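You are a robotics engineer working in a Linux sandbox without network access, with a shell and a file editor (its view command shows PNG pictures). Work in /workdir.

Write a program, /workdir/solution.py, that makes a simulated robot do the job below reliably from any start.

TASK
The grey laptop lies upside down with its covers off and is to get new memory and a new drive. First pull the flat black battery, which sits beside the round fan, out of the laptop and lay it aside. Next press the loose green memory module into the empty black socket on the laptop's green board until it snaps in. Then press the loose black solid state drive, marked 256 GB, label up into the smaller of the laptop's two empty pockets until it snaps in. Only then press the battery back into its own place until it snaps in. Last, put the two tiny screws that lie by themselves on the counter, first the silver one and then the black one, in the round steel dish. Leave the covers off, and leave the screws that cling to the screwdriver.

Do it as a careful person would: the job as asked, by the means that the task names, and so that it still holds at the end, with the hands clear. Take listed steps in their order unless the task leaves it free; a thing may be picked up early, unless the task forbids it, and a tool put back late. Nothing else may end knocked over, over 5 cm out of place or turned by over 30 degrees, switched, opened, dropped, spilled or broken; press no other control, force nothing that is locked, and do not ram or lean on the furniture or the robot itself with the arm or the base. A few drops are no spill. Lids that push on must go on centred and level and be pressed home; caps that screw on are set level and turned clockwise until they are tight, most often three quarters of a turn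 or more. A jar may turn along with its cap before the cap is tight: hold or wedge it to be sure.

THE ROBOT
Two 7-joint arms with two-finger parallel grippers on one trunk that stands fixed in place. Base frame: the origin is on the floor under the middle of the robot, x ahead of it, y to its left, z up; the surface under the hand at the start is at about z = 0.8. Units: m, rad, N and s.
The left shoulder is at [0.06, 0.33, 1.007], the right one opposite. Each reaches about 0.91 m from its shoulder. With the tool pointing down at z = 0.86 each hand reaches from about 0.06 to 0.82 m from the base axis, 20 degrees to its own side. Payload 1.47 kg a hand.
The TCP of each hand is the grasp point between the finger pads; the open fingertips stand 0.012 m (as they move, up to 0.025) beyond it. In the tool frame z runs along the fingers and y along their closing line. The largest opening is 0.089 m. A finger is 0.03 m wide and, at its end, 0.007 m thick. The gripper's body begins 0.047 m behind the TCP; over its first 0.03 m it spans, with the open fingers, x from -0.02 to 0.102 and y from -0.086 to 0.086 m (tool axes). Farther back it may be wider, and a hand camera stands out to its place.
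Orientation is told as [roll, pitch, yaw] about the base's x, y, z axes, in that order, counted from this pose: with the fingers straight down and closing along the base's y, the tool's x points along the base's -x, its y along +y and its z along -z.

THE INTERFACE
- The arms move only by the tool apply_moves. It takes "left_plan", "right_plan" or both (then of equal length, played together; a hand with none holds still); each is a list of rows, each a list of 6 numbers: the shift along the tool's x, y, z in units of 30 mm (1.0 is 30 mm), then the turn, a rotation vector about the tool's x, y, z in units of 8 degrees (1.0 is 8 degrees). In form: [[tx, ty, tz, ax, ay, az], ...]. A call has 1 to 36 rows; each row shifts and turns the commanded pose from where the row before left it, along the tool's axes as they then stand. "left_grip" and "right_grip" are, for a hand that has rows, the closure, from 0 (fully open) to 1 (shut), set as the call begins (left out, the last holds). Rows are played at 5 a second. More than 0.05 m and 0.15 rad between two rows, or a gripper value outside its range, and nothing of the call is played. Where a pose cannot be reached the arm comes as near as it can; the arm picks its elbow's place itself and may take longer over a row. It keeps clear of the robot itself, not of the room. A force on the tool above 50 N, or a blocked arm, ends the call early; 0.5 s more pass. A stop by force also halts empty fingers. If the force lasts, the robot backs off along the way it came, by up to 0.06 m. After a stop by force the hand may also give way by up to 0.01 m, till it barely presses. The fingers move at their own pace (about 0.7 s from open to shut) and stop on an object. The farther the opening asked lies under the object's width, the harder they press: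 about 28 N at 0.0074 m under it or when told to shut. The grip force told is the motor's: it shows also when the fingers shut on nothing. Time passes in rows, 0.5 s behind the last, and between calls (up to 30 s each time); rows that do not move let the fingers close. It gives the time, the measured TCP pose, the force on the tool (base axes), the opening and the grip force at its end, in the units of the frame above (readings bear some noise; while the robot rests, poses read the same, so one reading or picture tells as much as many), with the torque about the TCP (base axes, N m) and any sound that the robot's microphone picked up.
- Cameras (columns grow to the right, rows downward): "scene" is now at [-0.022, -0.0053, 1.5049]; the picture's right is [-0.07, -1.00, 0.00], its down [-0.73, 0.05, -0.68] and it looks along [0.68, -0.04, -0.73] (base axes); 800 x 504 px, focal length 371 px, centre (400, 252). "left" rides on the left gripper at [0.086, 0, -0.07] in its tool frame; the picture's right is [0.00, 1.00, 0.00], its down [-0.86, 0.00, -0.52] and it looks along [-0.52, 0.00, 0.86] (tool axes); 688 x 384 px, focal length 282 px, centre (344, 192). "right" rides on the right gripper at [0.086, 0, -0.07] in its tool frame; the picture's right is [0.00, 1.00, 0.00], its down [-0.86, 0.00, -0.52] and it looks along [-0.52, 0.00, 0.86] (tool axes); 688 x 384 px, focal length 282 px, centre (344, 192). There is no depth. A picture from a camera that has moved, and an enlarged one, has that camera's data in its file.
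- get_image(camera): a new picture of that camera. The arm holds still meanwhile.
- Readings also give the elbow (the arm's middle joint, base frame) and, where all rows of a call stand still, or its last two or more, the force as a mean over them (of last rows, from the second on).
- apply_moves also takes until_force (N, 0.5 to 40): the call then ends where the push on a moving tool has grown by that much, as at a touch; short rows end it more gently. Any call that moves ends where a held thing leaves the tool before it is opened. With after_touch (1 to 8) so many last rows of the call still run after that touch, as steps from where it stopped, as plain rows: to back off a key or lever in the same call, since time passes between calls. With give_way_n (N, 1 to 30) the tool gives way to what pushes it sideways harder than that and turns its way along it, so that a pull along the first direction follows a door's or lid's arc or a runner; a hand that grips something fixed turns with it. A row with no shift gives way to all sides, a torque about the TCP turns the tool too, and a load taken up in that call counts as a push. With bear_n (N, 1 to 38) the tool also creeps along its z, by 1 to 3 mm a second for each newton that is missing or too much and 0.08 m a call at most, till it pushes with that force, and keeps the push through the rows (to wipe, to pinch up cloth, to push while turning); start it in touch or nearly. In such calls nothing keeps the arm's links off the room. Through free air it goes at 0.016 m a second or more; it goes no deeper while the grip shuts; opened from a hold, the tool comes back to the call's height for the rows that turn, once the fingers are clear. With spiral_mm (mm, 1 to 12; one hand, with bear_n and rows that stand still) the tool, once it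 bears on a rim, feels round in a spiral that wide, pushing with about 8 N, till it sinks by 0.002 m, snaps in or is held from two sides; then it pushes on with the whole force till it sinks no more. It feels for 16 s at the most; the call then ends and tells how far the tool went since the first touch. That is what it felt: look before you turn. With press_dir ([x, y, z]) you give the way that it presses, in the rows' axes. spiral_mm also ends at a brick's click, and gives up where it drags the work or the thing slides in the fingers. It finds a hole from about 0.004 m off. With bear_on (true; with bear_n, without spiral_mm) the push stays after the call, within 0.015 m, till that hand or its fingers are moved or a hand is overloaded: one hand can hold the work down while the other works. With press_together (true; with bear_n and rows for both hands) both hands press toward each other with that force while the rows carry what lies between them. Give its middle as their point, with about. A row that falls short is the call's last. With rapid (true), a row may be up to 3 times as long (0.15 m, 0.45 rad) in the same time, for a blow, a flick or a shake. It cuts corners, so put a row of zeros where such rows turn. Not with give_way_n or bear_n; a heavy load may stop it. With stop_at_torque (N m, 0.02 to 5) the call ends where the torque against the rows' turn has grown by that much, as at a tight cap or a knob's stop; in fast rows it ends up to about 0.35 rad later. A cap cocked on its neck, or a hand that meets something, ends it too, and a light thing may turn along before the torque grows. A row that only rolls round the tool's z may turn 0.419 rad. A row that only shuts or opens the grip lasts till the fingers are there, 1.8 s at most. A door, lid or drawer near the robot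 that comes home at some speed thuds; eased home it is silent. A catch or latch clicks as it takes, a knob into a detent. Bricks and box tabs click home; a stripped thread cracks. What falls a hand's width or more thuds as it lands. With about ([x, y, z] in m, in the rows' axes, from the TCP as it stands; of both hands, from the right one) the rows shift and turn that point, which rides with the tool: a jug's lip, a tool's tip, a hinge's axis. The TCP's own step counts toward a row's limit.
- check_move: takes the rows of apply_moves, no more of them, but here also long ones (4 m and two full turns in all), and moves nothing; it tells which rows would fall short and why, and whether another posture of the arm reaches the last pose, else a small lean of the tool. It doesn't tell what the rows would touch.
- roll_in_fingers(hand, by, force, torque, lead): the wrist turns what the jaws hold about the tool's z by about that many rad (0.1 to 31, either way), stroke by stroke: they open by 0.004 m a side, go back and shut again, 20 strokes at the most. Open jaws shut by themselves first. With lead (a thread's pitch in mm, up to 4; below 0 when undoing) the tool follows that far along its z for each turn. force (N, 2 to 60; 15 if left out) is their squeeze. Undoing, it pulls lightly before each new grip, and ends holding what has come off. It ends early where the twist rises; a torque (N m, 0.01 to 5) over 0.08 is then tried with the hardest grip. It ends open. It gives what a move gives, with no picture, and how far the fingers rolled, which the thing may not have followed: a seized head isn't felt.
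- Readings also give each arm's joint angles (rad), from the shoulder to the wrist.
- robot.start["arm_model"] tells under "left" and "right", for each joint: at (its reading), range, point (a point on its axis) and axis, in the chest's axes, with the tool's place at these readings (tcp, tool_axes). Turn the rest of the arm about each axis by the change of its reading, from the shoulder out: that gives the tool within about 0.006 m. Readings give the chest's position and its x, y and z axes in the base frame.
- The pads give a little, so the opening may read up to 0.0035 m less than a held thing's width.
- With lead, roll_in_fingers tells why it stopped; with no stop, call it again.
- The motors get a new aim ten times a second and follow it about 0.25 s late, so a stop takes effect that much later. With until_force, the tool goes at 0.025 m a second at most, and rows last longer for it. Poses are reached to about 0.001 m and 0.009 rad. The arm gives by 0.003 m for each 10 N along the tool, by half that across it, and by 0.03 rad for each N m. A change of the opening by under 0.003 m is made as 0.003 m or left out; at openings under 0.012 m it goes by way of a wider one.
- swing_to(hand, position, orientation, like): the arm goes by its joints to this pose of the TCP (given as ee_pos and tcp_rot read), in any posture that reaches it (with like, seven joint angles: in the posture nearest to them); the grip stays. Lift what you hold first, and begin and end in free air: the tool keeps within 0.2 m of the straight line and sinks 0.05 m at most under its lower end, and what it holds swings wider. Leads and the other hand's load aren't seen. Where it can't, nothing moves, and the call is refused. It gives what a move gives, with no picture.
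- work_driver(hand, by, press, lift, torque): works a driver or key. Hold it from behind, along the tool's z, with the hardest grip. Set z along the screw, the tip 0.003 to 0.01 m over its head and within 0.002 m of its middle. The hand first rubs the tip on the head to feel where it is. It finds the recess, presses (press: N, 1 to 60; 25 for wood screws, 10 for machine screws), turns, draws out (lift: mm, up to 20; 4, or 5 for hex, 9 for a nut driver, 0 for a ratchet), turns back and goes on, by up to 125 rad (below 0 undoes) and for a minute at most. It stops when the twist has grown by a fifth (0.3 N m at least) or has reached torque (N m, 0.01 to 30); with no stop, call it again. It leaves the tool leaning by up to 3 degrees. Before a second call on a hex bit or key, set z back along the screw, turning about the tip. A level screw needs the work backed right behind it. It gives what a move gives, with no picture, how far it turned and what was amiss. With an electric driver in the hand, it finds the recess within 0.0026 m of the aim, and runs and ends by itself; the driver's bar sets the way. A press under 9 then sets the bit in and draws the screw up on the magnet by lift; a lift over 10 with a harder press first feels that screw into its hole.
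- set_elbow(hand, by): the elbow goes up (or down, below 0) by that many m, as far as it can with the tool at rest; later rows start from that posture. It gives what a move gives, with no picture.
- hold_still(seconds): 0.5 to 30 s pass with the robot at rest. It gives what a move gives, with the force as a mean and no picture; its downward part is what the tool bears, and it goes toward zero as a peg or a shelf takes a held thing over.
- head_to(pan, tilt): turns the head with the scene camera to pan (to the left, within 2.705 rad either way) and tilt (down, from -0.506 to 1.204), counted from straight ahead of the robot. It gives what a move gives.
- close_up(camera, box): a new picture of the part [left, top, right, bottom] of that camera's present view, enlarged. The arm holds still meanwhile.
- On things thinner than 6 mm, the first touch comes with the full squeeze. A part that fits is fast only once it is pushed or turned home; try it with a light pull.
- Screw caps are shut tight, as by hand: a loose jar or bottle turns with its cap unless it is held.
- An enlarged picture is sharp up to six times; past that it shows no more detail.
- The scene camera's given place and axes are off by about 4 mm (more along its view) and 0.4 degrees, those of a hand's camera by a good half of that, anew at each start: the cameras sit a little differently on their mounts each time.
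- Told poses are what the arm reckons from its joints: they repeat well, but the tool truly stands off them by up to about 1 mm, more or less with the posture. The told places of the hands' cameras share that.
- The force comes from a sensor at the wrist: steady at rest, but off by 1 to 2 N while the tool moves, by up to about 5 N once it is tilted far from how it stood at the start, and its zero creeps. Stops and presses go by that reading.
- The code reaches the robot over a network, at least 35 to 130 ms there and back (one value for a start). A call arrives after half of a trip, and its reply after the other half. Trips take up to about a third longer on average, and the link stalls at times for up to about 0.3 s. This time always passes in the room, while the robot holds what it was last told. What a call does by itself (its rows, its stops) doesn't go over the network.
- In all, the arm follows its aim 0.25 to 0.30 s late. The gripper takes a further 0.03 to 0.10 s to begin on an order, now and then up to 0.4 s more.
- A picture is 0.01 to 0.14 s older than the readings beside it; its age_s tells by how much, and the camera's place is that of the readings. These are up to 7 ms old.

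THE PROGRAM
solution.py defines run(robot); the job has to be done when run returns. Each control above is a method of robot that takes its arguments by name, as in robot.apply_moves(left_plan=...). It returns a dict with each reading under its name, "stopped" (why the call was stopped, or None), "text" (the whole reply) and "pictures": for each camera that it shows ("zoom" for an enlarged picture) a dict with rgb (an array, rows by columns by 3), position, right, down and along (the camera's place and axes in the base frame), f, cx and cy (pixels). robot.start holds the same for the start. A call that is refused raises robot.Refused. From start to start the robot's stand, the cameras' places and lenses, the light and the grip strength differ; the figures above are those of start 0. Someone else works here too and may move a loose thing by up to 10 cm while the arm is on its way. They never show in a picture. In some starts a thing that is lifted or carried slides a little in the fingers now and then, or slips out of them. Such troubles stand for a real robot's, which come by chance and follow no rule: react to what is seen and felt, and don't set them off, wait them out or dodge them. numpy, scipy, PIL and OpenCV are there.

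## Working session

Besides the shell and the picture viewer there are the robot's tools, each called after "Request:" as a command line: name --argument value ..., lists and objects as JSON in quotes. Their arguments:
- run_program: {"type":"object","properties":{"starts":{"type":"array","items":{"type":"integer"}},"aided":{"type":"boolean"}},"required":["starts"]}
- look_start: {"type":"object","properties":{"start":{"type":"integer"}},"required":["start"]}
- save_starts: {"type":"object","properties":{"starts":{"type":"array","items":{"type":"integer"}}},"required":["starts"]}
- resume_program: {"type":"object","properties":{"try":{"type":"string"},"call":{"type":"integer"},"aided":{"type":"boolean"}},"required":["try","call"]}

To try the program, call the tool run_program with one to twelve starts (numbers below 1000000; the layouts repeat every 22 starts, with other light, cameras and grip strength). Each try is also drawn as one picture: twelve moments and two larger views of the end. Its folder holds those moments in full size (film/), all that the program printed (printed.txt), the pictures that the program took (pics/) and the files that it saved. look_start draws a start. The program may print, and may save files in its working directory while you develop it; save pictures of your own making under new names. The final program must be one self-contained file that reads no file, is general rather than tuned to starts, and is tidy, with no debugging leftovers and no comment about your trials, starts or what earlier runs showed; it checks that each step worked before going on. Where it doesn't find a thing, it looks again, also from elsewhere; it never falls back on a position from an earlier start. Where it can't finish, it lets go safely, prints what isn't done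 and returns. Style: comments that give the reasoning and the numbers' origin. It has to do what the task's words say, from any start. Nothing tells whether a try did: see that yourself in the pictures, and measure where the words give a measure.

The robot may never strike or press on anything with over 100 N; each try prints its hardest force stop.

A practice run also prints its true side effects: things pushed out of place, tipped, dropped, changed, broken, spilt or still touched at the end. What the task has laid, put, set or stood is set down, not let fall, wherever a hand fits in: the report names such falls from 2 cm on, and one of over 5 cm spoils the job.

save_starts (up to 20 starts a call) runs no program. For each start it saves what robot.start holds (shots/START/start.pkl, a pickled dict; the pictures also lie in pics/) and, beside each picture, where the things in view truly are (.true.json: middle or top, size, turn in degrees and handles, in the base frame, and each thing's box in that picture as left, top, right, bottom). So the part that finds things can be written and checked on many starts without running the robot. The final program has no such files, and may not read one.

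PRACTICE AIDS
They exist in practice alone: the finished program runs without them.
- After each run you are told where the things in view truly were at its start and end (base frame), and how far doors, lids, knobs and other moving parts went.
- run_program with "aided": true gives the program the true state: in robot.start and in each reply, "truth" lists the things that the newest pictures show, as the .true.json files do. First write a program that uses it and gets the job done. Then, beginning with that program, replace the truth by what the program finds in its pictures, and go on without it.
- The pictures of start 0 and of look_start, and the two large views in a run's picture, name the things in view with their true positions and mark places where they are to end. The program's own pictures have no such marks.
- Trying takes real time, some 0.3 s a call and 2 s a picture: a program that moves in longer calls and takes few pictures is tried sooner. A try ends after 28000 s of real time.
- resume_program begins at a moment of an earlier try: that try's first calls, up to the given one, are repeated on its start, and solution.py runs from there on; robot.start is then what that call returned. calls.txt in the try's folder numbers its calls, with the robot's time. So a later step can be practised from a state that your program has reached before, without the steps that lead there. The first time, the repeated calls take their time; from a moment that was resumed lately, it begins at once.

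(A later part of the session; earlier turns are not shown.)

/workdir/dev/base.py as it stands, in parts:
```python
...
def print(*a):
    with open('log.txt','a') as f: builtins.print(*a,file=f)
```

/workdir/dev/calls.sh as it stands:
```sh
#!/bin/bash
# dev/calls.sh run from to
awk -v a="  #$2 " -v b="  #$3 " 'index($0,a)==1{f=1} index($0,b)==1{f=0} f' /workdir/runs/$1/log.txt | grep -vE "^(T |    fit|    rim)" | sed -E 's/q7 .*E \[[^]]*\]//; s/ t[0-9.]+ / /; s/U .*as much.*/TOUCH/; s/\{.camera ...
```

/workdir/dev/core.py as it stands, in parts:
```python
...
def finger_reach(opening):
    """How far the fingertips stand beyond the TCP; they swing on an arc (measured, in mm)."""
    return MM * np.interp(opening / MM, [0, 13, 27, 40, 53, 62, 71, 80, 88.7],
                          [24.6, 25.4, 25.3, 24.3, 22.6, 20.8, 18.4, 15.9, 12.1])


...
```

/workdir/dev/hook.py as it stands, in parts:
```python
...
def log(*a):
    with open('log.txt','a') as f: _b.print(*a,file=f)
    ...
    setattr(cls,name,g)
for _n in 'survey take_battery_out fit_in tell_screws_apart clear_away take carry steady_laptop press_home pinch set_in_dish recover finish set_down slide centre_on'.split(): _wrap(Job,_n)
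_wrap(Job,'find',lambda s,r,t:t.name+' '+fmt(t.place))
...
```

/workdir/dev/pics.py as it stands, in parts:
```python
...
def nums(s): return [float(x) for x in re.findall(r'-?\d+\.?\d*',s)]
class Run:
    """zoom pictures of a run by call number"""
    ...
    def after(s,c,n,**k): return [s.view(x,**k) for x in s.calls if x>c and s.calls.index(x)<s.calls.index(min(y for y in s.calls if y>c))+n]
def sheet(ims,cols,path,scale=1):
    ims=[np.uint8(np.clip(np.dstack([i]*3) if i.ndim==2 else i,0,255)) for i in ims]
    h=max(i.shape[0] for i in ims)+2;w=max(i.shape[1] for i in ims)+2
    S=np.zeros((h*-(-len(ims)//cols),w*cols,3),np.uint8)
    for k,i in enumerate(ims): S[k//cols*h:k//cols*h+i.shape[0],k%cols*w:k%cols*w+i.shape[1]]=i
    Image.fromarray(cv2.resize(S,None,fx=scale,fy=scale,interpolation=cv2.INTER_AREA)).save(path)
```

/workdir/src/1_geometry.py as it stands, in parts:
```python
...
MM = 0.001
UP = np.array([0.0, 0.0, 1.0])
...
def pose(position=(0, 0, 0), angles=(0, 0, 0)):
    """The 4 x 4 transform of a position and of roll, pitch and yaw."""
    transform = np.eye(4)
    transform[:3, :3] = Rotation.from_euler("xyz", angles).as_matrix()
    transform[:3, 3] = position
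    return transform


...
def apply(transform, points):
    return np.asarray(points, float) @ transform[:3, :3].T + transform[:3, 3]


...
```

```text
truly, at the start (base frame, m): laptop middle [0.454, 0.027, 0.816], turned -85.0 degrees; steel parts dish middle [0.69, -0.07, 0.822], turned -90.0 degrees; cooling fan middle [0.513, -0.102, 0.818], turned to -0.0 degrees (shut 0.0, open 360.0); eight gigabyte memory module middle [0.442, -0.252, 0.804], turned -99.0 degrees; laptop battery middle [0.505, -0.011, 0.818], turned -85.0 degrees; cross-head screwdriver middle [0.371, -0.277, 0.81], turned -91.0 degrees; laptop lid middle [0.453, 0.027, 0.805], turned to -0.0 degrees (shut 0.0, open 135.0); swivel cap middle [0.369, -0.397, 0.81], turned to 0.0 degrees (shut 0.0, open 360.0); solid state drive middle [0.49, 0.34, 0.803], turned -90.0 degrees; anti-slip mat middle [0.507, -0.489, 0.801], its own corners [[0.367, 0.073, 0.801], [0.349, -1.047, 0.801], [0.647, -1.051, 0.801], [0.665, 0.068, 0.801]], 100% lying open
truly, at the end (base frame, m): laptop middle [0.455, 0.028, 0.816], turned -84.0 degrees; laptop screw middle [0.431, 0.228, 0.803], turned -55.0 degrees; steel parts dish middle [0.69, -0.07, 0.822], turned -90.0 degrees; left side screw middle [0.392, 0.186, 0.822], turned -37.0 degrees; solid state drive middle [0.369, 0.104, 0.817], turned -84.0 degrees; laptop lid middle [0.454, 0.028, 0.805], turned to -0.0 degrees (shut 0.0, open 135.0); laptop battery middle [0.507, -0.01, 0.818], turned -85.0 degrees; swivel cap middle [0.369, -0.397, 0.81], turned to 0.0 degrees (shut 0.0, open 360.0); eight gigabyte memory module middle [0.383, -0.04, 0.819], turned -84.0 degrees; anti-slip mat middle [0.507, -0.489, 0.801], its own corners [[0.367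, 0.073, 0.801], [0.349, -1.047, 0.801], [0.647, -1.051, 0.801], [0.665, 0.068, 0.801]], 100% lying open; adapter box middle [0.683, 0.174, 0.655], turned -89.0 degrees; cross-head screwdriver middle [0.371, -0.277, 0.81], turned -91.0 degrees; adapter box middle [0.689, 0.298, 0.655], turned -88.0 degrees; cooling fan middle [0.515, -0.101, 0.818], turned to -0.0 degrees (shut 0.0, open 360.0); adapter box middle [0.698, 0.055, 0.655], turned -92.0 degrees; tester screwdriver middle [0.541, -0.723, 0.809], turned -91.0 degrees
truly, parts that move: cooling fan turns from 0 (shut) to 360 (open) degrees: -0 at the start, -0 to -0 on the way, -0 at the end; laptop lid turns from 0 (shut) to 135 (open) degrees: -0 at the start, -0 to -0 on the way, -0 at the end; swivel cap turns from 0 (shut) to 360 (open) degrees: 0 at the start, 0 to 0 on the way, 0 at the end; disc tray slides from 0 (shut) to 115 (open) mm: 0 at the start, 0 to 0 on the way, 0 at the end; middle right sliding door slides from 0 (shut) to 500 (open) mm: 0 at the start, 0 to 0 on the way, 0 at the end
Traceback (most recent call last):
  File "solution.py", line 1320, in run
    job.persist(steps[0][1])
    ~~~~~~~~~~~^^^^^^^^^^^^^
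  File "solution.py", line 1291, in persist
    return step()
  File "solution.py", line 1315, in <lambda>
    ("put the silver screw in the dish", lambda: job.clear_away(0)),
                                                 ~~~~~~~~~~~~~~^^^
  File "solution.py", line 1360, in g
    try: r=f(self,*a,**k)
           ~^^^^^^^^^^^^^
  File "solution.py", line 1260, in clear_away
    self.pinch(screw)
    ~~~~~~~~~~^^^^^^^
  File "solution.py", line 1360, in g
    try: r=f(self,*a,**k)
           ~^^^^^^^^^^^^^
  File "solution.py", line 1196, in pinch
    self.centre_on(arm, screw)
    ~~~~~~~~~~~~~~^^^^^^^^^^^^
  File "solution.py", line 1360, in g
    try: r=f(self,*a,**k)
           ~^^^^^^^^^^^^^
TypeError: Job.centre_on() takes 2 positional arguments but 3 were given

start 142: the program crashed; ended at 589 s after 426 calls; force stops 1, the hardest at 50 N; side effects: none; picture: runs/023_start142/film.png
truly, at the start (base frame, m): laptop middle [0.504, 0.027, 0.816], turned -85.0 degrees; steel parts dish middle [0.74, -0.07, 0.822], turned -90.0 degrees; laptop lid middle [0.503, 0.027, 0.805], turned to -0.0 degrees (shut 0.0, open 135.0); eight gigabyte memory module middle [0.492, -0.252, 0.804], turned -99.0 degrees; cross-head screwdriver middle [0.421, -0.277, 0.81], turned -91.0 degrees; laptop battery middle [0.555, -0.011, 0.818], turned -85.0 degrees; cooling fan middle [0.563, -0.102, 0.818], turned to -0.0 degrees (shut 0.0, open 360.0); solid state drive middle [0.54, 0.34, 0.803], turned -90.0 degrees; swivel cap middle [0.419, -0.397, 0.81], turned to 0.0 degrees (shut 0.0, open 360.0)
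truly, at the end (base frame, m): laptop middle [0.503, 0.026, 0.816], turned -85.0 degrees; laptop screw middle [0.481, 0.228, 0.803], turned -55.0 degrees; steel parts dish middle [0.74, -0.07, 0.822], turned -90.0 degrees; left side screw middle [0.444, 0.185, 0.822], turned -38.0 degrees; solid state drive middle [0.418, 0.104, 0.816], turned -85.0 degrees; laptop lid middle [0.502, 0.026, 0.805], turned to -0.0 degrees (shut 0.0, open 135.0); laptop battery middle [0.555, -0.013, 0.818], turned -86.0 degrees; swivel cap middle [0.419, -0.397, 0.81], turned to 0.0 degrees (shut 0.0, open 360.0); eight gigabyte memory module middle [0.431, -0.041, 0.819], turned -85.0 degrees; adapter box middle [0.733, 0.174, 0.655], turned -89.0 degrees; adapter box middle [0.739, 0.298, 0.655], turned -88.0 degrees; cross-head screwdriver middle [0.421, -0.277, 0.81], turned -91.0 degrees; anti-slip mat middle [0.557, -0.489, 0.801], its own corners [[0.417, 0.073, 0.801], [0.399, -1.047, 0.801], [0.697, -1.051, 0.801], [0.715, 0.068, 0.801]], 100% lying open; cooling fan middle [0.561, -0.104, 0.818], turned to 0.0 degrees (shut 0.0, open 360.0); adapter box middle [0.748, 0.055, 0.655], turned -92.0 degrees; adapter box middle [0.749, 0.418, 0.655], turned -93.0 degrees
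truly, parts that move: laptop lid turns from 0 (shut) to 135 (open) degrees: -0 at the start, -0 to -0 on the way, -0 at the end; cooling fan turns from 0 (shut) to 360 (open) degrees: -0 at the start, -0 to -0 on the way, 0 at the end; swivel cap turns from 0 (shut) to 360 (open) degrees: 0 at the start, 0 to 0 on the way, 0 at the end; disc tray slides from 0 (shut) to 115 (open) mm: 0 at the start, 0 to 0 on the way, 0 at the end; kitchen scale tare button slides from 0 (shut) to 2 (open) mm: -0 at the start, -0 to -0 on the way, -0 at the end; middle right sliding door slides from 0 (shut) to 500 (open) mm: 0 at the start, 0 to 0 on the way, 0 at the end; middle left sliding door slides from 0 (shut) to 500 (open) mm: 0 at the start, 0 to 0 on the way, 0 at the end
Traceback (most recent call last):
  File "solution.py", line 1320, in run
    job.persist(steps[0][1])
    ~~~~~~~~~~~^^^^^^^^^^^^^
  File "solution.py", line 1291, in persist
    return step()
  File "solution.py", line 1315, in <lambda>
    ("put the silver screw in the dish", lambda: job.clear_away(0)),
                                                 ~~~~~~~~~~~~~~^^^
  File "solution.py", line 1360, in g
    try: r=f(self,*a,**k)
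           ~^^^^^^^^^^^^^
  File "solution.py", line 1260, in clear_away
    self.pinch(screw)
    ~~~~~~~~~~^^^^^^^
  File "solution.py", line 1360, in g
    try: r=f(self,*a,**k)
           ~^^^^^^^^^^^^^
  File "solution.py", line 1196, in pinch
    self.centre_on(arm, screw)
    ~~~~~~~~~~~~~~^^^^^^^^^^^^
  File "solution.py", line 1360, in g
    try: r=f(self,*a,**k)
           ~^^^^^^^^^^^^^
TypeError: Job.centre_on() takes 2 positional arguments but 3 were given

start 143: the program crashed; ended at 668 s after 557 calls; force stops 2, the hardest at 50 N; side effects: none; picture: runs/023_start143/film.png
truly, at the start (base frame, m): laptop middle [0.504, -0.023, 0.816], turned -85.0 degrees; steel parts dish middle [0.74, -0.12, 0.822], turned -90.0 degrees; cross-head screwdriver middle [0.421, -0.327, 0.81], turned -91.0 degrees; eight gigabyte memory module middle [0.492, -0.302, 0.804], turned -99.0 degrees; cooling fan middle [0.563, -0.152, 0.818], turned to -0.0 degrees (shut 0.0, open 360.0); laptop lid middle [0.503, -0.023, 0.805], turned to -0.0 degrees (shut 0.0, open 135.0); swivel cap middle [0.419, -0.447, 0.81], turned to 0.0 degrees (shut 0.0, open 360.0); solid state drive middle [0.54, 0.29, 0.803], turned -90.0 degrees; laptop battery middle [0.555, -0.061, 0.818], turned -85.0 degrees
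truly, at the end (base frame, m): laptop middle [0.504, -0.024, 0.816], turned -85.0 degrees; laptop screw middle [0.481, 0.178, 0.803], turned -55.0 degrees; steel parts dish middle [0.74, -0.12, 0.822], turned -90.0 degrees; left side screw middle [0.443, 0.135, 0.822], turned -37.0 degrees; solid state drive middle [0.419, 0.054, 0.817], turned -84.0 degrees; laptop lid middle [0.503, -0.024, 0.805], turned to -0.0 degrees (shut 0.0, open 135.0); swivel cap middle [0.419, -0.447, 0.81], turned to 0.0 degrees (shut 0.0, open 360.0); laptop battery middle [0.556, -0.062, 0.818], turned -85.0 degrees; eight gigabyte memory module middle [0.432, -0.091, 0.819], turned -85.0 degrees; cross-head screwdriver middle [0.421, -0.327, 0.81], turned -91.0 degrees; adapter box middle [0.733, 0.124, 0.655], turned -89.0 degrees; adapter box middle [0.739, 0.248, 0.655], turned -88.0 degrees; anti-slip mat middle [0.557, -0.539, 0.801], its own corners [[0.417, 0.023, 0.801], [0.399, -1.097, 0.801], [0.697, -1.101, 0.801], [0.715, 0.018, 0.801]], 100% lying open; cooling fan middle [0.564, -0.152, 0.818], turned to -0.0 degrees (shut 0.0, open 360.0); adapter box middle [0.748, 0.005, 0.655], turned -92.0 degrees; adapter box middle [0.749, 0.368, 0.655], turned -93.0 degrees
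truly, parts that move: cooling fan turns from 0 (shut) to 360 (open) degrees: -0 at the start, -0 to -0 on the way, -0 at the end; laptop lid turns from 0 (shut) to 135 (open) degrees: -0 at the start, -0 to -0 on the way, -0 at the end; swivel cap turns from 0 (shut) to 360 (open) degrees: 0 at the start, 0 to 0 on the way, 0 at the end; disc tray slides from 0 (shut) to 115 (open) mm: 0 at the start, 0 to 0 on the way, 0 at the end; middle right sliding door slides from 0 (shut) to 500 (open) mm: 0 at the start, 0 to 0 on the way, 0 at the end
Traceback (most recent call last):
  File "solution.py", line 1320, in run
    job.persist(steps[0][1])
    ~~~~~~~~~~~^^^^^^^^^^^^^
  File "solution.py", line 1291, in persist
    return step()
  File "solution.py", line 1315, in <lambda>
    ("put the silver screw in the dish", lambda: job.clear_away(0)),
                                                 ~~~~~~~~~~~~~~^^^
  File "solution.py", line 1360, in g
    try: r=f(self,*a,**k)
           ~^^^^^^^^^^^^^
  File "solution.py", line 1260, in clear_away
    self.pinch(screw)
    ~~~~~~~~~~^^^^^^^
  File "solution.py", line 1360, in g
    try: r=f(self,*a,**k)
           ~^^^^^^^^^^^^^
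  File "solution.py", line 1196, in pinch
    self.centre_on(arm, screw)
    ~~~~~~~~~~~~~~^^^^^^^^^^^^
  File "solution.py", line 1360, in g
    try: r=f(self,*a,**k)
           ~^^^^^^^^^^^^^
TypeError: Job.centre_on() takes 2 positional arguments but 3 were given

start 144: the program crashed; ended at 455 s after 358 calls; force stops 0; side effects: none; picture: runs/023_start144/film.png
truly, at the start (base frame, m): laptop middle [0.454, 0.027, 0.816], turned -85.0 degrees; steel parts dish middle [0.69, -0.07, 0.822], turned -90.0 degrees; cooling fan middle [0.513, -0.102, 0.818], turned to -0.0 degrees (shut 0.0, open 360.0); laptop battery middle [0.505, -0.011, 0.818], turned -85.0 degrees; eight gigabyte memory module middle [0.442, -0.252, 0.804], turned -99.0 degrees; laptop lid middle [0.453, 0.027, 0.805], turned to -0.0 degrees (shut 0.0, open 135.0); cross-head screwdriver middle [0.371, -0.277, 0.81], turned -91.0 degrees; solid state drive middle [0.49, 0.34, 0.803], turned -90.0 degrees; swivel cap middle [0.369, -0.397, 0.81], turned to 0.0 degrees (shut 0.0, open 360.0)
truly, at the end (base frame, m): laptop middle [0.456, 0.026, 0.816], turned -85.0 degrees; laptop screw middle [0.431, 0.228, 0.803], turned -55.0 degrees; steel parts dish middle [0.69, -0.07, 0.822], turned -90.0 degrees; left side screw middle [0.395, 0.185, 0.822], turned -37.0 degrees; solid state drive middle [0.37, 0.103, 0.817], turned -84.0 degrees; laptop lid middle [0.455, 0.026, 0.805], turned to -0.0 degrees (shut 0.0, open 135.0); laptop battery middle [0.508, -0.012, 0.818], turned -85.0 degrees; swivel cap middle [0.369, -0.397, 0.81], turned to 0.0 degrees (shut 0.0, open 360.0); eight gigabyte memory module middle [0.384, -0.041, 0.819], turned -85.0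 degrees; anti-slip mat middle [0.507, -0.489, 0.801], its own corners [[0.367, 0.073, 0.801], [0.349, -1.047, 0.801], [0.647, -1.051, 0.801], [0.665, 0.068, 0.801]], 100% lying open; adapter box middle [0.683, 0.174, 0.655], turned -89.0 degrees; cross-head screwdriver middle [0.371, -0.277, 0.81], turned -91.0 degrees; adapter box middle [0.689, 0.298, 0.655], turned -88.0 degrees; cooling fan middle [0.515, -0.103, 0.818], turned to 0.0 degrees (shut 0.0, open 360.0); adapter box middle [0.698, 0.055, 0.655], turned -92.0 degrees; tester screwdriver middle [0.541, -0.723, 0.809], turned -92.0 degrees
truly, parts that move: cooling fan turns from 0 (shut) to 360 (open) degrees: -0 at the start, -0 to -0 on the way, 0 at the end; laptop lid turns from 0 (shut) to 135 (open) degrees: -0 at the start, -0 to -0 on the way, -0 at the end; swivel cap turns from 0 (shut) to 360 (open) degrees: 0 at the start, 0 to 0 on the way, 0 at the end; disc tray slides from 0 (shut) to 115 (open) mm: 0 at the start, 0 to 0 on the way, 0 at the end; middle right sliding door slides from 0 (shut) to 500 (open) mm: 0 at the start, 0 to 0 on the way, 0 at the end
Traceback (most recent call last):
  File "solution.py", line 1320, in run
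    job.persist(steps[0][1])
    ~~~~~~~~~~~^^^^^^^^^^^^^
  File "solution.py", line 1291, in persist
    return step()
  File "solution.py", line 1315, in <lambda>
    ("put the silver screw in the dish", lambda: job.clear_away(0)),
                                                 ~~~~~~~~~~~~~~^^^
  File "solution.py", line 1360, in g
    try: r=f(self,*a,**k)
           ~^^^^^^^^^^^^^
  File "solution.py", line 1260, in clear_away
    self.pinch(screw)
    ~~~~~~~~~~^^^^^^^
  File "solution.py", line 1360, in g
    try: r=f(self,*a,**k)
           ~^^^^^^^^^^^^^
  File "solution.py", line 1196, in pinch
    self.centre_on(arm, screw)
    ~~~~~~~~~~~~~~^^^^^^^^^^^^
  File "solution.py", line 1360, in g
    try: r=f(self,*a,**k)
           ~^^^^^^^^^^^^^
TypeError: Job.centre_on() takes 2 positional arguments but 3 were given

start 145: the program crashed; ended at 480 s after 354 calls; force stops 3, the hardest at 51 N; side effects: none; picture: runs/023_start145/film.png
truly, at the start (base frame, m): laptop middle [0.504, 0.027, 0.816], turned -85.0 degrees; steel parts dish middle [0.74, -0.07, 0.822], turned -90.0 degrees; spare screw middle [0.42, -0.186, 0.819], turned 178.0 degrees; spare screw middle [0.415, -0.186, 0.815], turned 179.0 degrees; laptop lid middle [0.503, 0.027, 0.805], turned to -0.0 degrees (shut 0.0, open 135.0); eight gigabyte memory module middle [0.492, -0.252, 0.804], turned -99.0 degrees; cooling fan middle [0.563, -0.102, 0.818], turned to -0.0 degrees (shut 0.0, open 360.0); solid state drive middle [0.54, 0.34, 0.803], turned -90.0 degrees; cross-head screwdriver middle [0.421, -0.277, 0.81], turned -91.0 degrees; laptop battery middle [0.555, -0.011, 0.818], turned -85.0 degrees; swivel cap middle [0.419, -0.397, 0.81],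 turned to 0.0 degrees (shut 0.0, open 360.0)
truly, at the end (base frame, m): laptop middle [0.504, 0.029, 0.816], turned -84.0 degrees; laptop screw middle [0.481, 0.228, 0.803], turned -55.0 degrees; steel parts dish middle [0.74, -0.07, 0.822], turned -90.0 degrees; left side screw middle [0.442, 0.187, 0.822], turned -37.0 degrees; solid state drive middle [0.418, 0.106, 0.816], turned -84.0 degrees; laptop lid middle [0.503, 0.029, 0.805], turned to -0.0 degrees (shut 0.0, open 135.0); laptop battery middle [0.556, -0.009, 0.818], turned -85.0 degrees; swivel cap middle [0.419, -0.397, 0.81], turned to 0.0 degrees (shut 0.0, open 360.0); eight gigabyte memory module middle [0.432, -0.039, 0.819], turned -84.0 degrees; adapter box middle [0.733, 0.174, 0.655], turned -89.0 degrees; adapter box middle [0.739, 0.298, 0.655], turned -88.0 degrees; cross-head screwdriver middle [0.421, -0.277, 0.81], turned -91.0 degrees; anti-slip mat middle [0.557, -0.489, 0.801], its own corners [[0.417, 0.073, 0.801], [0.399, -1.047, 0.801], [0.697, -1.051, 0.801], [0.715, 0.068, 0.801]], 100% lying open; cooling fan middle [0.564, -0.1, 0.818], turned to 0.0 degrees (shut 0.0, open 360.0); adapter box middle [0.748, 0.055, 0.655], turned -92.0 degrees; adapter box middle [0.749, 0.418, 0.655], turned -93.0 degrees
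truly, parts that move: laptop lid turns from 0 (shut) to 135 (open) degrees: -0 at the start, -0 to -0 on the way, -0 at the end; cooling fan turns from 0 (shut) to 360 (open) degrees: -0 at the start, -0 to -0 on the way, 0 at the end; swivel cap turns from 0 (shut) to 360 (open) degrees: 0 at the start, 0 to 0 on the way, 0 at the end; disc tray slides from 0 (shut) to 115 (open) mm: 0 at the start, 0 to 0 on the way, 0 at the end; kitchen scale tare button slides from 0 (shut) to 2 (open) mm: -0 at the start, -0 to -0 on the way, -0 at the end; middle right sliding door slides from 0 (shut) to 500 (open) mm: 0 at the start, 0 to 0 on the way, 0 at the end
Traceback (most recent call last):
  File "solution.py", line 1320, in run
    job.persist(steps[0][1])
    ~~~~~~~~~~~^^^^^^^^^^^^^
  File "solution.py", line 1291, in persist
    return step()
  File "solution.py", line 1315, in <lambda>
    ("put the silver screw in the dish", lambda: job.clear_away(0)),
                                                 ~~~~~~~~~~~~~~^^^
  File "solution.py", line 1360, in g
    try: r=f(self,*a,**k)
           ~^^^^^^^^^^^^^
  File "solution.py", line 1260, in clear_away
    self.pinch(screw)
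    ~~~~~~~~~~^^^^^^^
  File "solution.py", line 1360, in g
    try: r=f(self,*a,**k)
           ~^^^^^^^^^^^^^
  File "solution.py", line 1196, in pinch
    self.centre_on(arm, screw)
    ~~~~~~~~~~~~~~^^^^^^^^^^^^
  File "solution.py", line 1360, in g
    try: r=f(self,*a,**k)
           ~^^^^^^^^^^^^^
TypeError: Job.centre_on() takes 2 positional arguments but 3 were given

start 146: the program crashed; ended at 495 s after 354 calls; force stops 1, the hardest at 50 N; side effects: none; picture: runs/023_start146/film.png
truly, at the start (base frame, m): laptop middle [0.504, -0.023, 0.816], turned -85.0 degrees; steel parts dish middle [0.74, -0.12, 0.822], turned -90.0 degrees; eight gigabyte memory module middle [0.492, -0.302, 0.804], turned -99.0 degrees; cross-head screwdriver middle [0.421, -0.327, 0.81], turned -91.0 degrees; cooling fan middle [0.563, -0.152, 0.818], turned to -0.0 degrees (shut 0.0, open 360.0); laptop battery middle [0.555, -0.061, 0.818], turned -85.0 degrees; laptop lid middle [0.503, -0.023, 0.805], turned to -0.0 degrees (shut 0.0, open 135.0); swivel cap middle [0.419, -0.447, 0.81], turned to 0.0 degrees (shut 0.0, open 360.0); solid state drive middle [0.54, 0.29, 0.803], turned -90.0 degrees; anti-slip mat middle [0.557, -0.539, 0.801], its own corners [[0.417, 0.023, 0.801], [0.399, -1.097, 0.801], [0.697, -1.101, 0.801], [0.715, 0.018, 0.801]], 100% lying open
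truly, at the end (base frame, m): laptop middle [0.507, -0.022, 0.816], turned -84.0 degrees; laptop screw middle [0.481, 0.178, 0.803], turned -55.0 degrees; steel parts dish middle [0.74, -0.12, 0.822], turned -90.0 degrees; left side screw middle [0.443, 0.135, 0.822], turned -36.0 degrees; solid state drive middle [0.42, 0.053, 0.817], turned -84.0 degrees; laptop lid middle [0.506, -0.023, 0.805], turned to -0.0 degrees (shut 0.0, open 135.0); drive case box middle [0.557, 0.143, 0.625], turned -89.0 degrees; hub box middle [0.566, 0.278, 0.627], turned -95.0 degrees; swivel cap middle [0.419, -0.447, 0.81], turned to 0.0 degrees (shut 0.0, open 360.0); laptop battery middle [0.559, -0.06, 0.818], turned -84.0 degrees; eight gigabyte memory module middle [0.436, -0.091, 0.819], turned -83.0 degrees; cross-head screwdriver middle [0.421, -0.327, 0.81], turned -91.0 degrees; adapter box middle [0.733, 0.124, 0.655], turned -89.0 degrees; adapter box middle [0.739, 0.248, 0.655], turned -88.0 degrees; anti-slip mat middle [0.557, -0.539, 0.801], its own corners [[0.417, 0.023, 0.801], [0.399, -1.097, 0.801], [0.697, -1.101, 0.801], [0.715, 0.018, 0.801]], 100% lying open; cooling fan middle [0.568, -0.15, 0.818], turned to -0.1 degrees (shut 0.0, open 360.0)
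truly, parts that move: cooling fan turns from 0 (shut) to 360 (open) degrees: -0 at the start, -0.1 to -0 on the way, -0.1 at the end; laptop lid turns from 0 (shut) to 135 (open) degrees: -0 at the start, -0 to -0 on the way, -0 at the end; swivel cap turns from 0 (shut) to 360 (open) degrees: 0 at the start, 0 to 0 on the way, 0 at the end; eject key slides from 0 (shut) to 1 (open) mm: -0 at the start, -0 to -0 on the way, -0 at the end; disc tray slides from 0 (shut) to 115 (open) mm: 0 at the start, 0 to 0 on the way, 0 at the end; middle right sliding door slides from 0 (shut) to 500 (open) mm: 0 at the start, 0 to 0 on the way, 0 at the end
Traceback (most recent call last):
  File "solution.py", line 1320, in run
    job.persist(steps[0][1])
    ~~~~~~~~~~~^^^^^^^^^^^^^
  File "solution.py", line 1291, in persist
    return step()
  File "solution.py", line 1315, in <lambda>
    ("put the silver screw in the dish", lambda: job.clear_away(0)),
                                                 ~~~~~~~~~~~~~~^^^
  File "solution.py", line 1360, in g
    try: r=f(self,*a,**k)
           ~^^^^^^^^^^^^^
  File "solution.py", line 1260, in clear_away
    self.pinch(screw)
    ~~~~~~~~~~^^^^^^^
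  File "solution.py", line 1360, in g
    try: r=f(self,*a,**k)
           ~^^^^^^^^^^^^^
  File "solution.py", line 1196, in pinch
    self.centre_on(arm, screw)
    ~~~~~~~~~~~~~~^^^^^^^^^^^^
  File "solution.py", line 1360, in g
    try: r=f(self,*a,**k)
           ~^^^^^^^^^^^^^
TypeError: Job.centre_on() takes 2 positional arguments but 3 were given
```

```bash
cd /workdir && sed -i "s/ slide centre_on'/ slide'/" dev/hook.py; for d in runs/023_*; do echo "${d: -3}: $(grep -E '^(! |> fit_in|> slide)' $d/log.txt | grep -v '! fit_in TROUBLE stop' | sed -E 's/TROUBLE //; s/stopped in row [0-9]+ \([a-z ]+\): //; s/the held thing left.*/LEFT/; s/the force on the tool passed its limit at ([0-9]+).*/F\1/; s/ @[0-9]+//; s/> fit_in (.).*/|\1/; s/> slide.*/slide/; s/^! //' | awk '{k=$0; sub(/^[a-z_]+ /,"",k); if(k!=p || $0=="slide") print; p=k}' | tr '\n' ' ')"; done
```

```text
135: carry LEFT |m |d |b 
136: |m press_home F50 |m |d |b 
137: |m |d |b 
138: |m |d press_home F50 |d |b 
139: |m press_home F51 |m |d carry LEFT |d |b take LEFT |b carry LEFT |b slide slide 
140: |m carry LEFT |m slide |d |b 
141: |m |d |b press_home F50 |b 
142: take LEFT take the fingers miss the battery take F50 |m |d |b 
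143: carry LEFT take the fingers miss the battery |m press_home F50 |m |d |b carry LEFT |b 
144: |m |d |b 
145: |m press_home F51 |m |d press_home F50 |d |b press_home F50 |b 
146: |m |d |b press_home F50 |b 
```

```bash
cd /workdir && for s in 142 143; do echo == $s; awk '/^> take_battery_out/{f=1} /^> fit_in/{f=0} f' runs/023_start$s/log.txt | grep -E "^(! take |! carry|< find batt|> take |> steady)|pop|snap" | tr -s ' ' | sed -E 's/q7 .*E \[[^]]*\]//' | cut -c1-140; done
```

```text
== 142
< find battery [557.5 -12.5 822.1] [0. 0. 5.1]
< lies_on_seat battery True snapped=False [-0. -1.3 -0.3] [0. 0. 0.1]
> steady_laptop @126
> take battery @133
 #141 r n2 t189.7 [556.8 -11.7 845.4] [ 0. 0.2 94.8] F [0.1, -0.3, 0.1] w 56.0  pop
! take TROUBLE stopped in row 1 (right hand): the held thing left the tool; the commanded pose is now the measured one
< find battery [557.4 -14.9 822. ] [0. 0. 4.7]
< lies_on_seat battery True snapped=False [ 0.4 -2.4 0.3] [0. 0. 0.1]
> steady_laptop @153
> take battery @160
 #168 r n3 t234.7 [554.7 10.2 845.6] [-0.1 -0.1 94.5] F [-0.2, 0.4, 5.8] w 48.0  snap
! take TROUBLE the fingers miss the battery
< find battery [557.2 -14.2 821.6] [0. 0. 4.4]
< lies_on_seat battery True snapped=True [ 0.3 -0.7 0.1] [ 0. 0. -0.1]
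> steady_laptop @178
> take battery @186
! take TROUBLE stopped in row 7 (right hand): the force on the tool passed its limit at 50 N (the readings are from after the stop); the com
< find battery [557.1 -13.8 822.7] [0. 0. 4.4]
< lies_on_seat battery True snapped=True [ 0.1 -0.4 0.9] [ 0. 0. -0.2]
> steady_laptop @205
> take battery @215
 #227 r n2 t324.9 [555.6 -13.1 843.2] [ 0.2 0. 94. ] F [1.8, -0.2, -1.2] w 56.0  pop
== 143
< find battery [557.6 -60. 822.3] [0. 0. 5.3]
< lies_on_seat battery True snapped=False [-0. -0.7 0.1] [0. 0. 0.2]
> steady_laptop @126
> take battery @134
 #148 r n2 t190.4 [556.1 -61.4 843.2] [-0.1 0. 95. ] F [-0.3, 0.2, -1.3] w 56.0  pop
! carry TROUBLE stopped in row 4 (right hand): the held thing left the tool; the commanded pose is now the measured one
< find battery [ 561.9 -107.9 830. ] [-7.7 -0.1 7.7]
< lies_on_seat battery False snapped=False [ 1.1 -48.8 8.2] [-7.7 -0.1 2.8]
> take battery @163
! take TROUBLE stopped in row 2 (right hand): the held thing left the tool; the commanded pose is now the measured one
< find battery [ 563. -107.5 829.7] [-7.5 -0. 7.8]
< lies_on_seat battery False snapped=False [ 2.1 -48.5 7.8] [-7.5 -0. 2.9]
> take battery @184
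! take TROUBLE the fingers miss the battery
< find battery [ 560.1 -107.7 829.6] [-7.6 -0.1 9. ]
< lies_on_seat battery False snapped=False [ 0.2 -48.5 7.6] [-7.6 -0.1 4.2]
> take battery @198
```

```bash
cd /workdir && dev/calls.sh 023_start142 163 169;  dev/calls.sh 023_start142 190 196; echo; dev/calls.sh 023_start143 187 193;  python3 - <<'EOF'
import sys;sys.path.insert(0,'dev')
from pics import *
ims=[]
for d,cs in (('023_start142',(161,)),('023_start143',(182,185))):
    r=Run(d);ims+=[r.after(c,1,fingers=True)[0].rgb for c in cs]
sheet(ims,3,'/tmp/m.png',.75)
EOF
```

```text
 #163 close_up 'right'
< glance battery inhand [-22.4 0.6 -52.7] [ -0.1 -0.3 -89.8] seat [-0.2 -1.8 0.1] [0. 0. 0.]
 #164 r n4 [554.7 9.4 843.6] [-0.2 0.1 94.5] F [0.4, -0.2, 0.7] w 65.6 
 #165 r n11 [555.3 9.4 840.2] [-0.1 0. 94.5] F [0.0, -0.1, 0.9] w 65.6 TOUCH
 #166 r n1 [554.6 10.2 842.2] [-0.1 0. 95. ] F [0.0, 0.0, 0.1] w 65.6 
 #167 r n1 [554.6 10.1 842.1] [-0.1 0. 94.5] F [0.1, 0.1, 0.2] w 65.6 
 #168 r n3 [554.7 10.2 845.6] [-0.1 -0.1 94.5] F [-0.2, 0.4, 5.8] w 48.0 snap
! take TROUBLE the fingers miss the battery
! take_battery_out TROUBLE the fingers miss the battery
> recover @168
 #190 r n4 [557. -37. 843.9] [ 0. 0.2 94.5] F [0.5, 0.2, 0.8] w 64.8 
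 #191 r n1 [558.1 -39.1 843.4] [ 0. 0.1 94.5] F [0.3, -0.1, -0.1] w 64.8 
 #192 r n1 [558.3 -37.7 844.5] [ 0.1 0.1 94. ] F [0.2, 0.4, 0.1] w 64.8 
 #193 r n1 [557.7 -37.2 843.1] [ 0. -0.4 94.5] F [0.2, 0.2, 0.0] w 64.8 
 #194 r n11 [558.6 -36.4 842.8] [-0.5 -0.3 94.5] F [-0.2, -0.4, 1.3] w 64.8 U ): the force on the tool passed its limit at 50 N (t 
! take TROUBLE stopped in row 7 (right hand): the force on the tool passed its limit at 50 N (the readings are from after the stop); the commanded pos
! take_battery_out TROUBLE stopped in row 7 (right hand): the force on the tool passed its limit at 50 N (the readings are from after the stop); the c
> recover @194
 #195 r n3 [558.6 -36.5 842.9] [-0.4 -0.3 94.5] F [0.0, -0.1, 0.2] w 74.0 

 #187 close_up 'right'
< glance battery inhand [ 23.7 0.3 -54. ] [ 0.1 0.6 89.8] seat [ 2. -48.5 6.6] [-7.8 0.3 2.8]
 #188 r n4 [559.6 -80.5 846.9] [ -0.2 -7.8 -82.1] F [-0.4, -0.3, 0.2] w 64.7 
 #189 r n11 [559.9 -81.1 841.4] [ -0.1 -7.8 -82.1] F [-0.4, -0.3, 1.4] w 64.7 U 
 #190 r n1 [559.4 -81.5 841.9] [ -0.6 -7.7 -82.5] F [0.2, 0.1, 0.9] w 64.7 
 #191 r n3 [560.3 -79.5 849.7] [ -0.5 -7.5 -82.5] F [0.2, -1.0, 6.1] w 44.7 ): the force on the tool passed its limit at 50 N (t 
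 #192 r n3 [560.3 -79.6 849.8] [ -0.4 -7.5 -82.5] F [0.0, -0.8, 6.0] w 44.7 
! take TROUBLE the fingers miss the battery
! take_battery_out TROUBLE the fingers miss the battery
> recover @192
```

View /tmp/m.png

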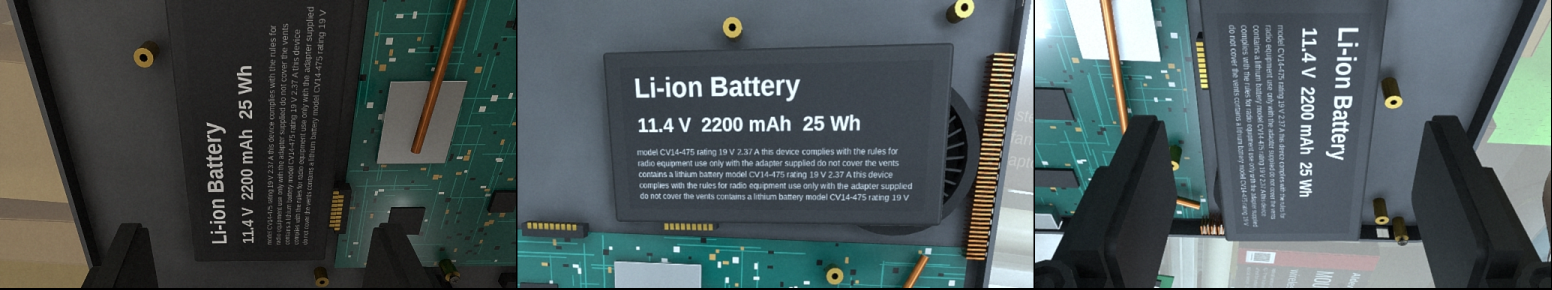

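```bash
cd /workdir && python3 - <<'EOF'
import sys;sys.path.insert(0,'dev')
from pics import *
import collections
R=collections.defaultdict(list)
for d in sorted(glob.glob('runs/023_*')+glob.glob('runs/018_*')):
    L=open(d+'/log.txt').read().split('\n')
    for i,l in enumerate(L):
        if l.startswith('> take '):
            name=l.split()[2];W={'battery':[56],'memory':[30,67.6],'drive':[70]}[name]
            last=None;top=None;w0=None
            for x in L[i+1:i+60]:
                m=re.match(r'  #\d+ [lr] n(\d+) t\S+ (.*) w (\S+)',x)
                if m:
                    v=nums(m[2]);w=float(m[3]);h=pose(np.array(v[:3])*MM,np.radians(v[3:6]))
                    if top is not None and w<w0-2:
                        width=min(W,key=lambda a:abs(a+9-w0))
                        bite=-(apply(inv(top)@last,-finger_reach(width*MM)*UP))[2]*1e3
                        R[name,'counter' if top[2,3]<.8135 else 'up'].append(f"{bite:.1f}"+('' if abs(w-width)<3 else 'X'));break
                    last=h;w0=w
                elif x.startswith('< glance'):
                    v=nums(x);top=last@pose(np.array(v[:3])*MM,np.radians(v[3:6]))
                elif x.startswith(('! ','> carry')): break
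for k,v in R.items(): print(k,' '.join(sorted(v)))
EOF
```

```text
('battery', 'up') 1.7X 4.1 4.2 4.4 4.4 4.5 4.5 4.5 4.5 4.5 4.5 4.6 4.7 4.7 4.7 4.7 4.8 4.8 4.8 4.8 4.8 4.8 4.8 4.8 4.9 4.9 4.9 4.9 5.0 5.0 5.0 5.0 5.0 5.1 5.1 5.1 5.1 5.2 5.2X 5.3 5.3 5.4 5.4 5.4 5.4 5.4 5.5 5.6 5.6 5.6 5.6 5.7 5.7 6.0 6.2
('memory', 'counter') 1.6 2.2X 2.3 2.5 2.6X 2.8 2.8 3.0 3.1 3.1 3.1 3.1X 3.3 3.3 3.4 3.4 3.4 3.4 3.4 3.5 3.5 3.5 3.5 3.5X 3.6 3.7 3.7 3.7 3.7 3.8 4.0 4.2 4.3 4.4 4.5 4.9 5.0
('drive', 'counter') 3.5 3.7 3.9 4.2 4.3 4.3 4.4 4.4 4.4 4.4 4.5 4.6 4.7 4.7 4.8 4.8 5.0 5.3 5.3 5.4 5.6 5.6 5.7
('drive', 'up') 3.5 3.7 4.1 4.3 4.3 4.3 4.3 4.4 4.5 4.5 4.5X 4.6 4.6 4.7 4.7 4.7
('battery', 'counter') 3.2 3.5 4.1 4.3 4.5 4.5 4.6 4.8 4.9 4.9 5.0 5.0 5.1 5.2 5.3 5.3 5.3 5.4 5.4 5.4 5.5 5.6 5.6 5.6 5.7 5.8 5.8 5.9 6.0 6.2
('memory', 'up') 2.8X 2.9 3.0X 3.1X 3.2X 3.3 3.3X 3.3X 3.4 3.5 3.5 3.5X 3.6 3.6 3.6X 3.8 3.9X 4.3
```

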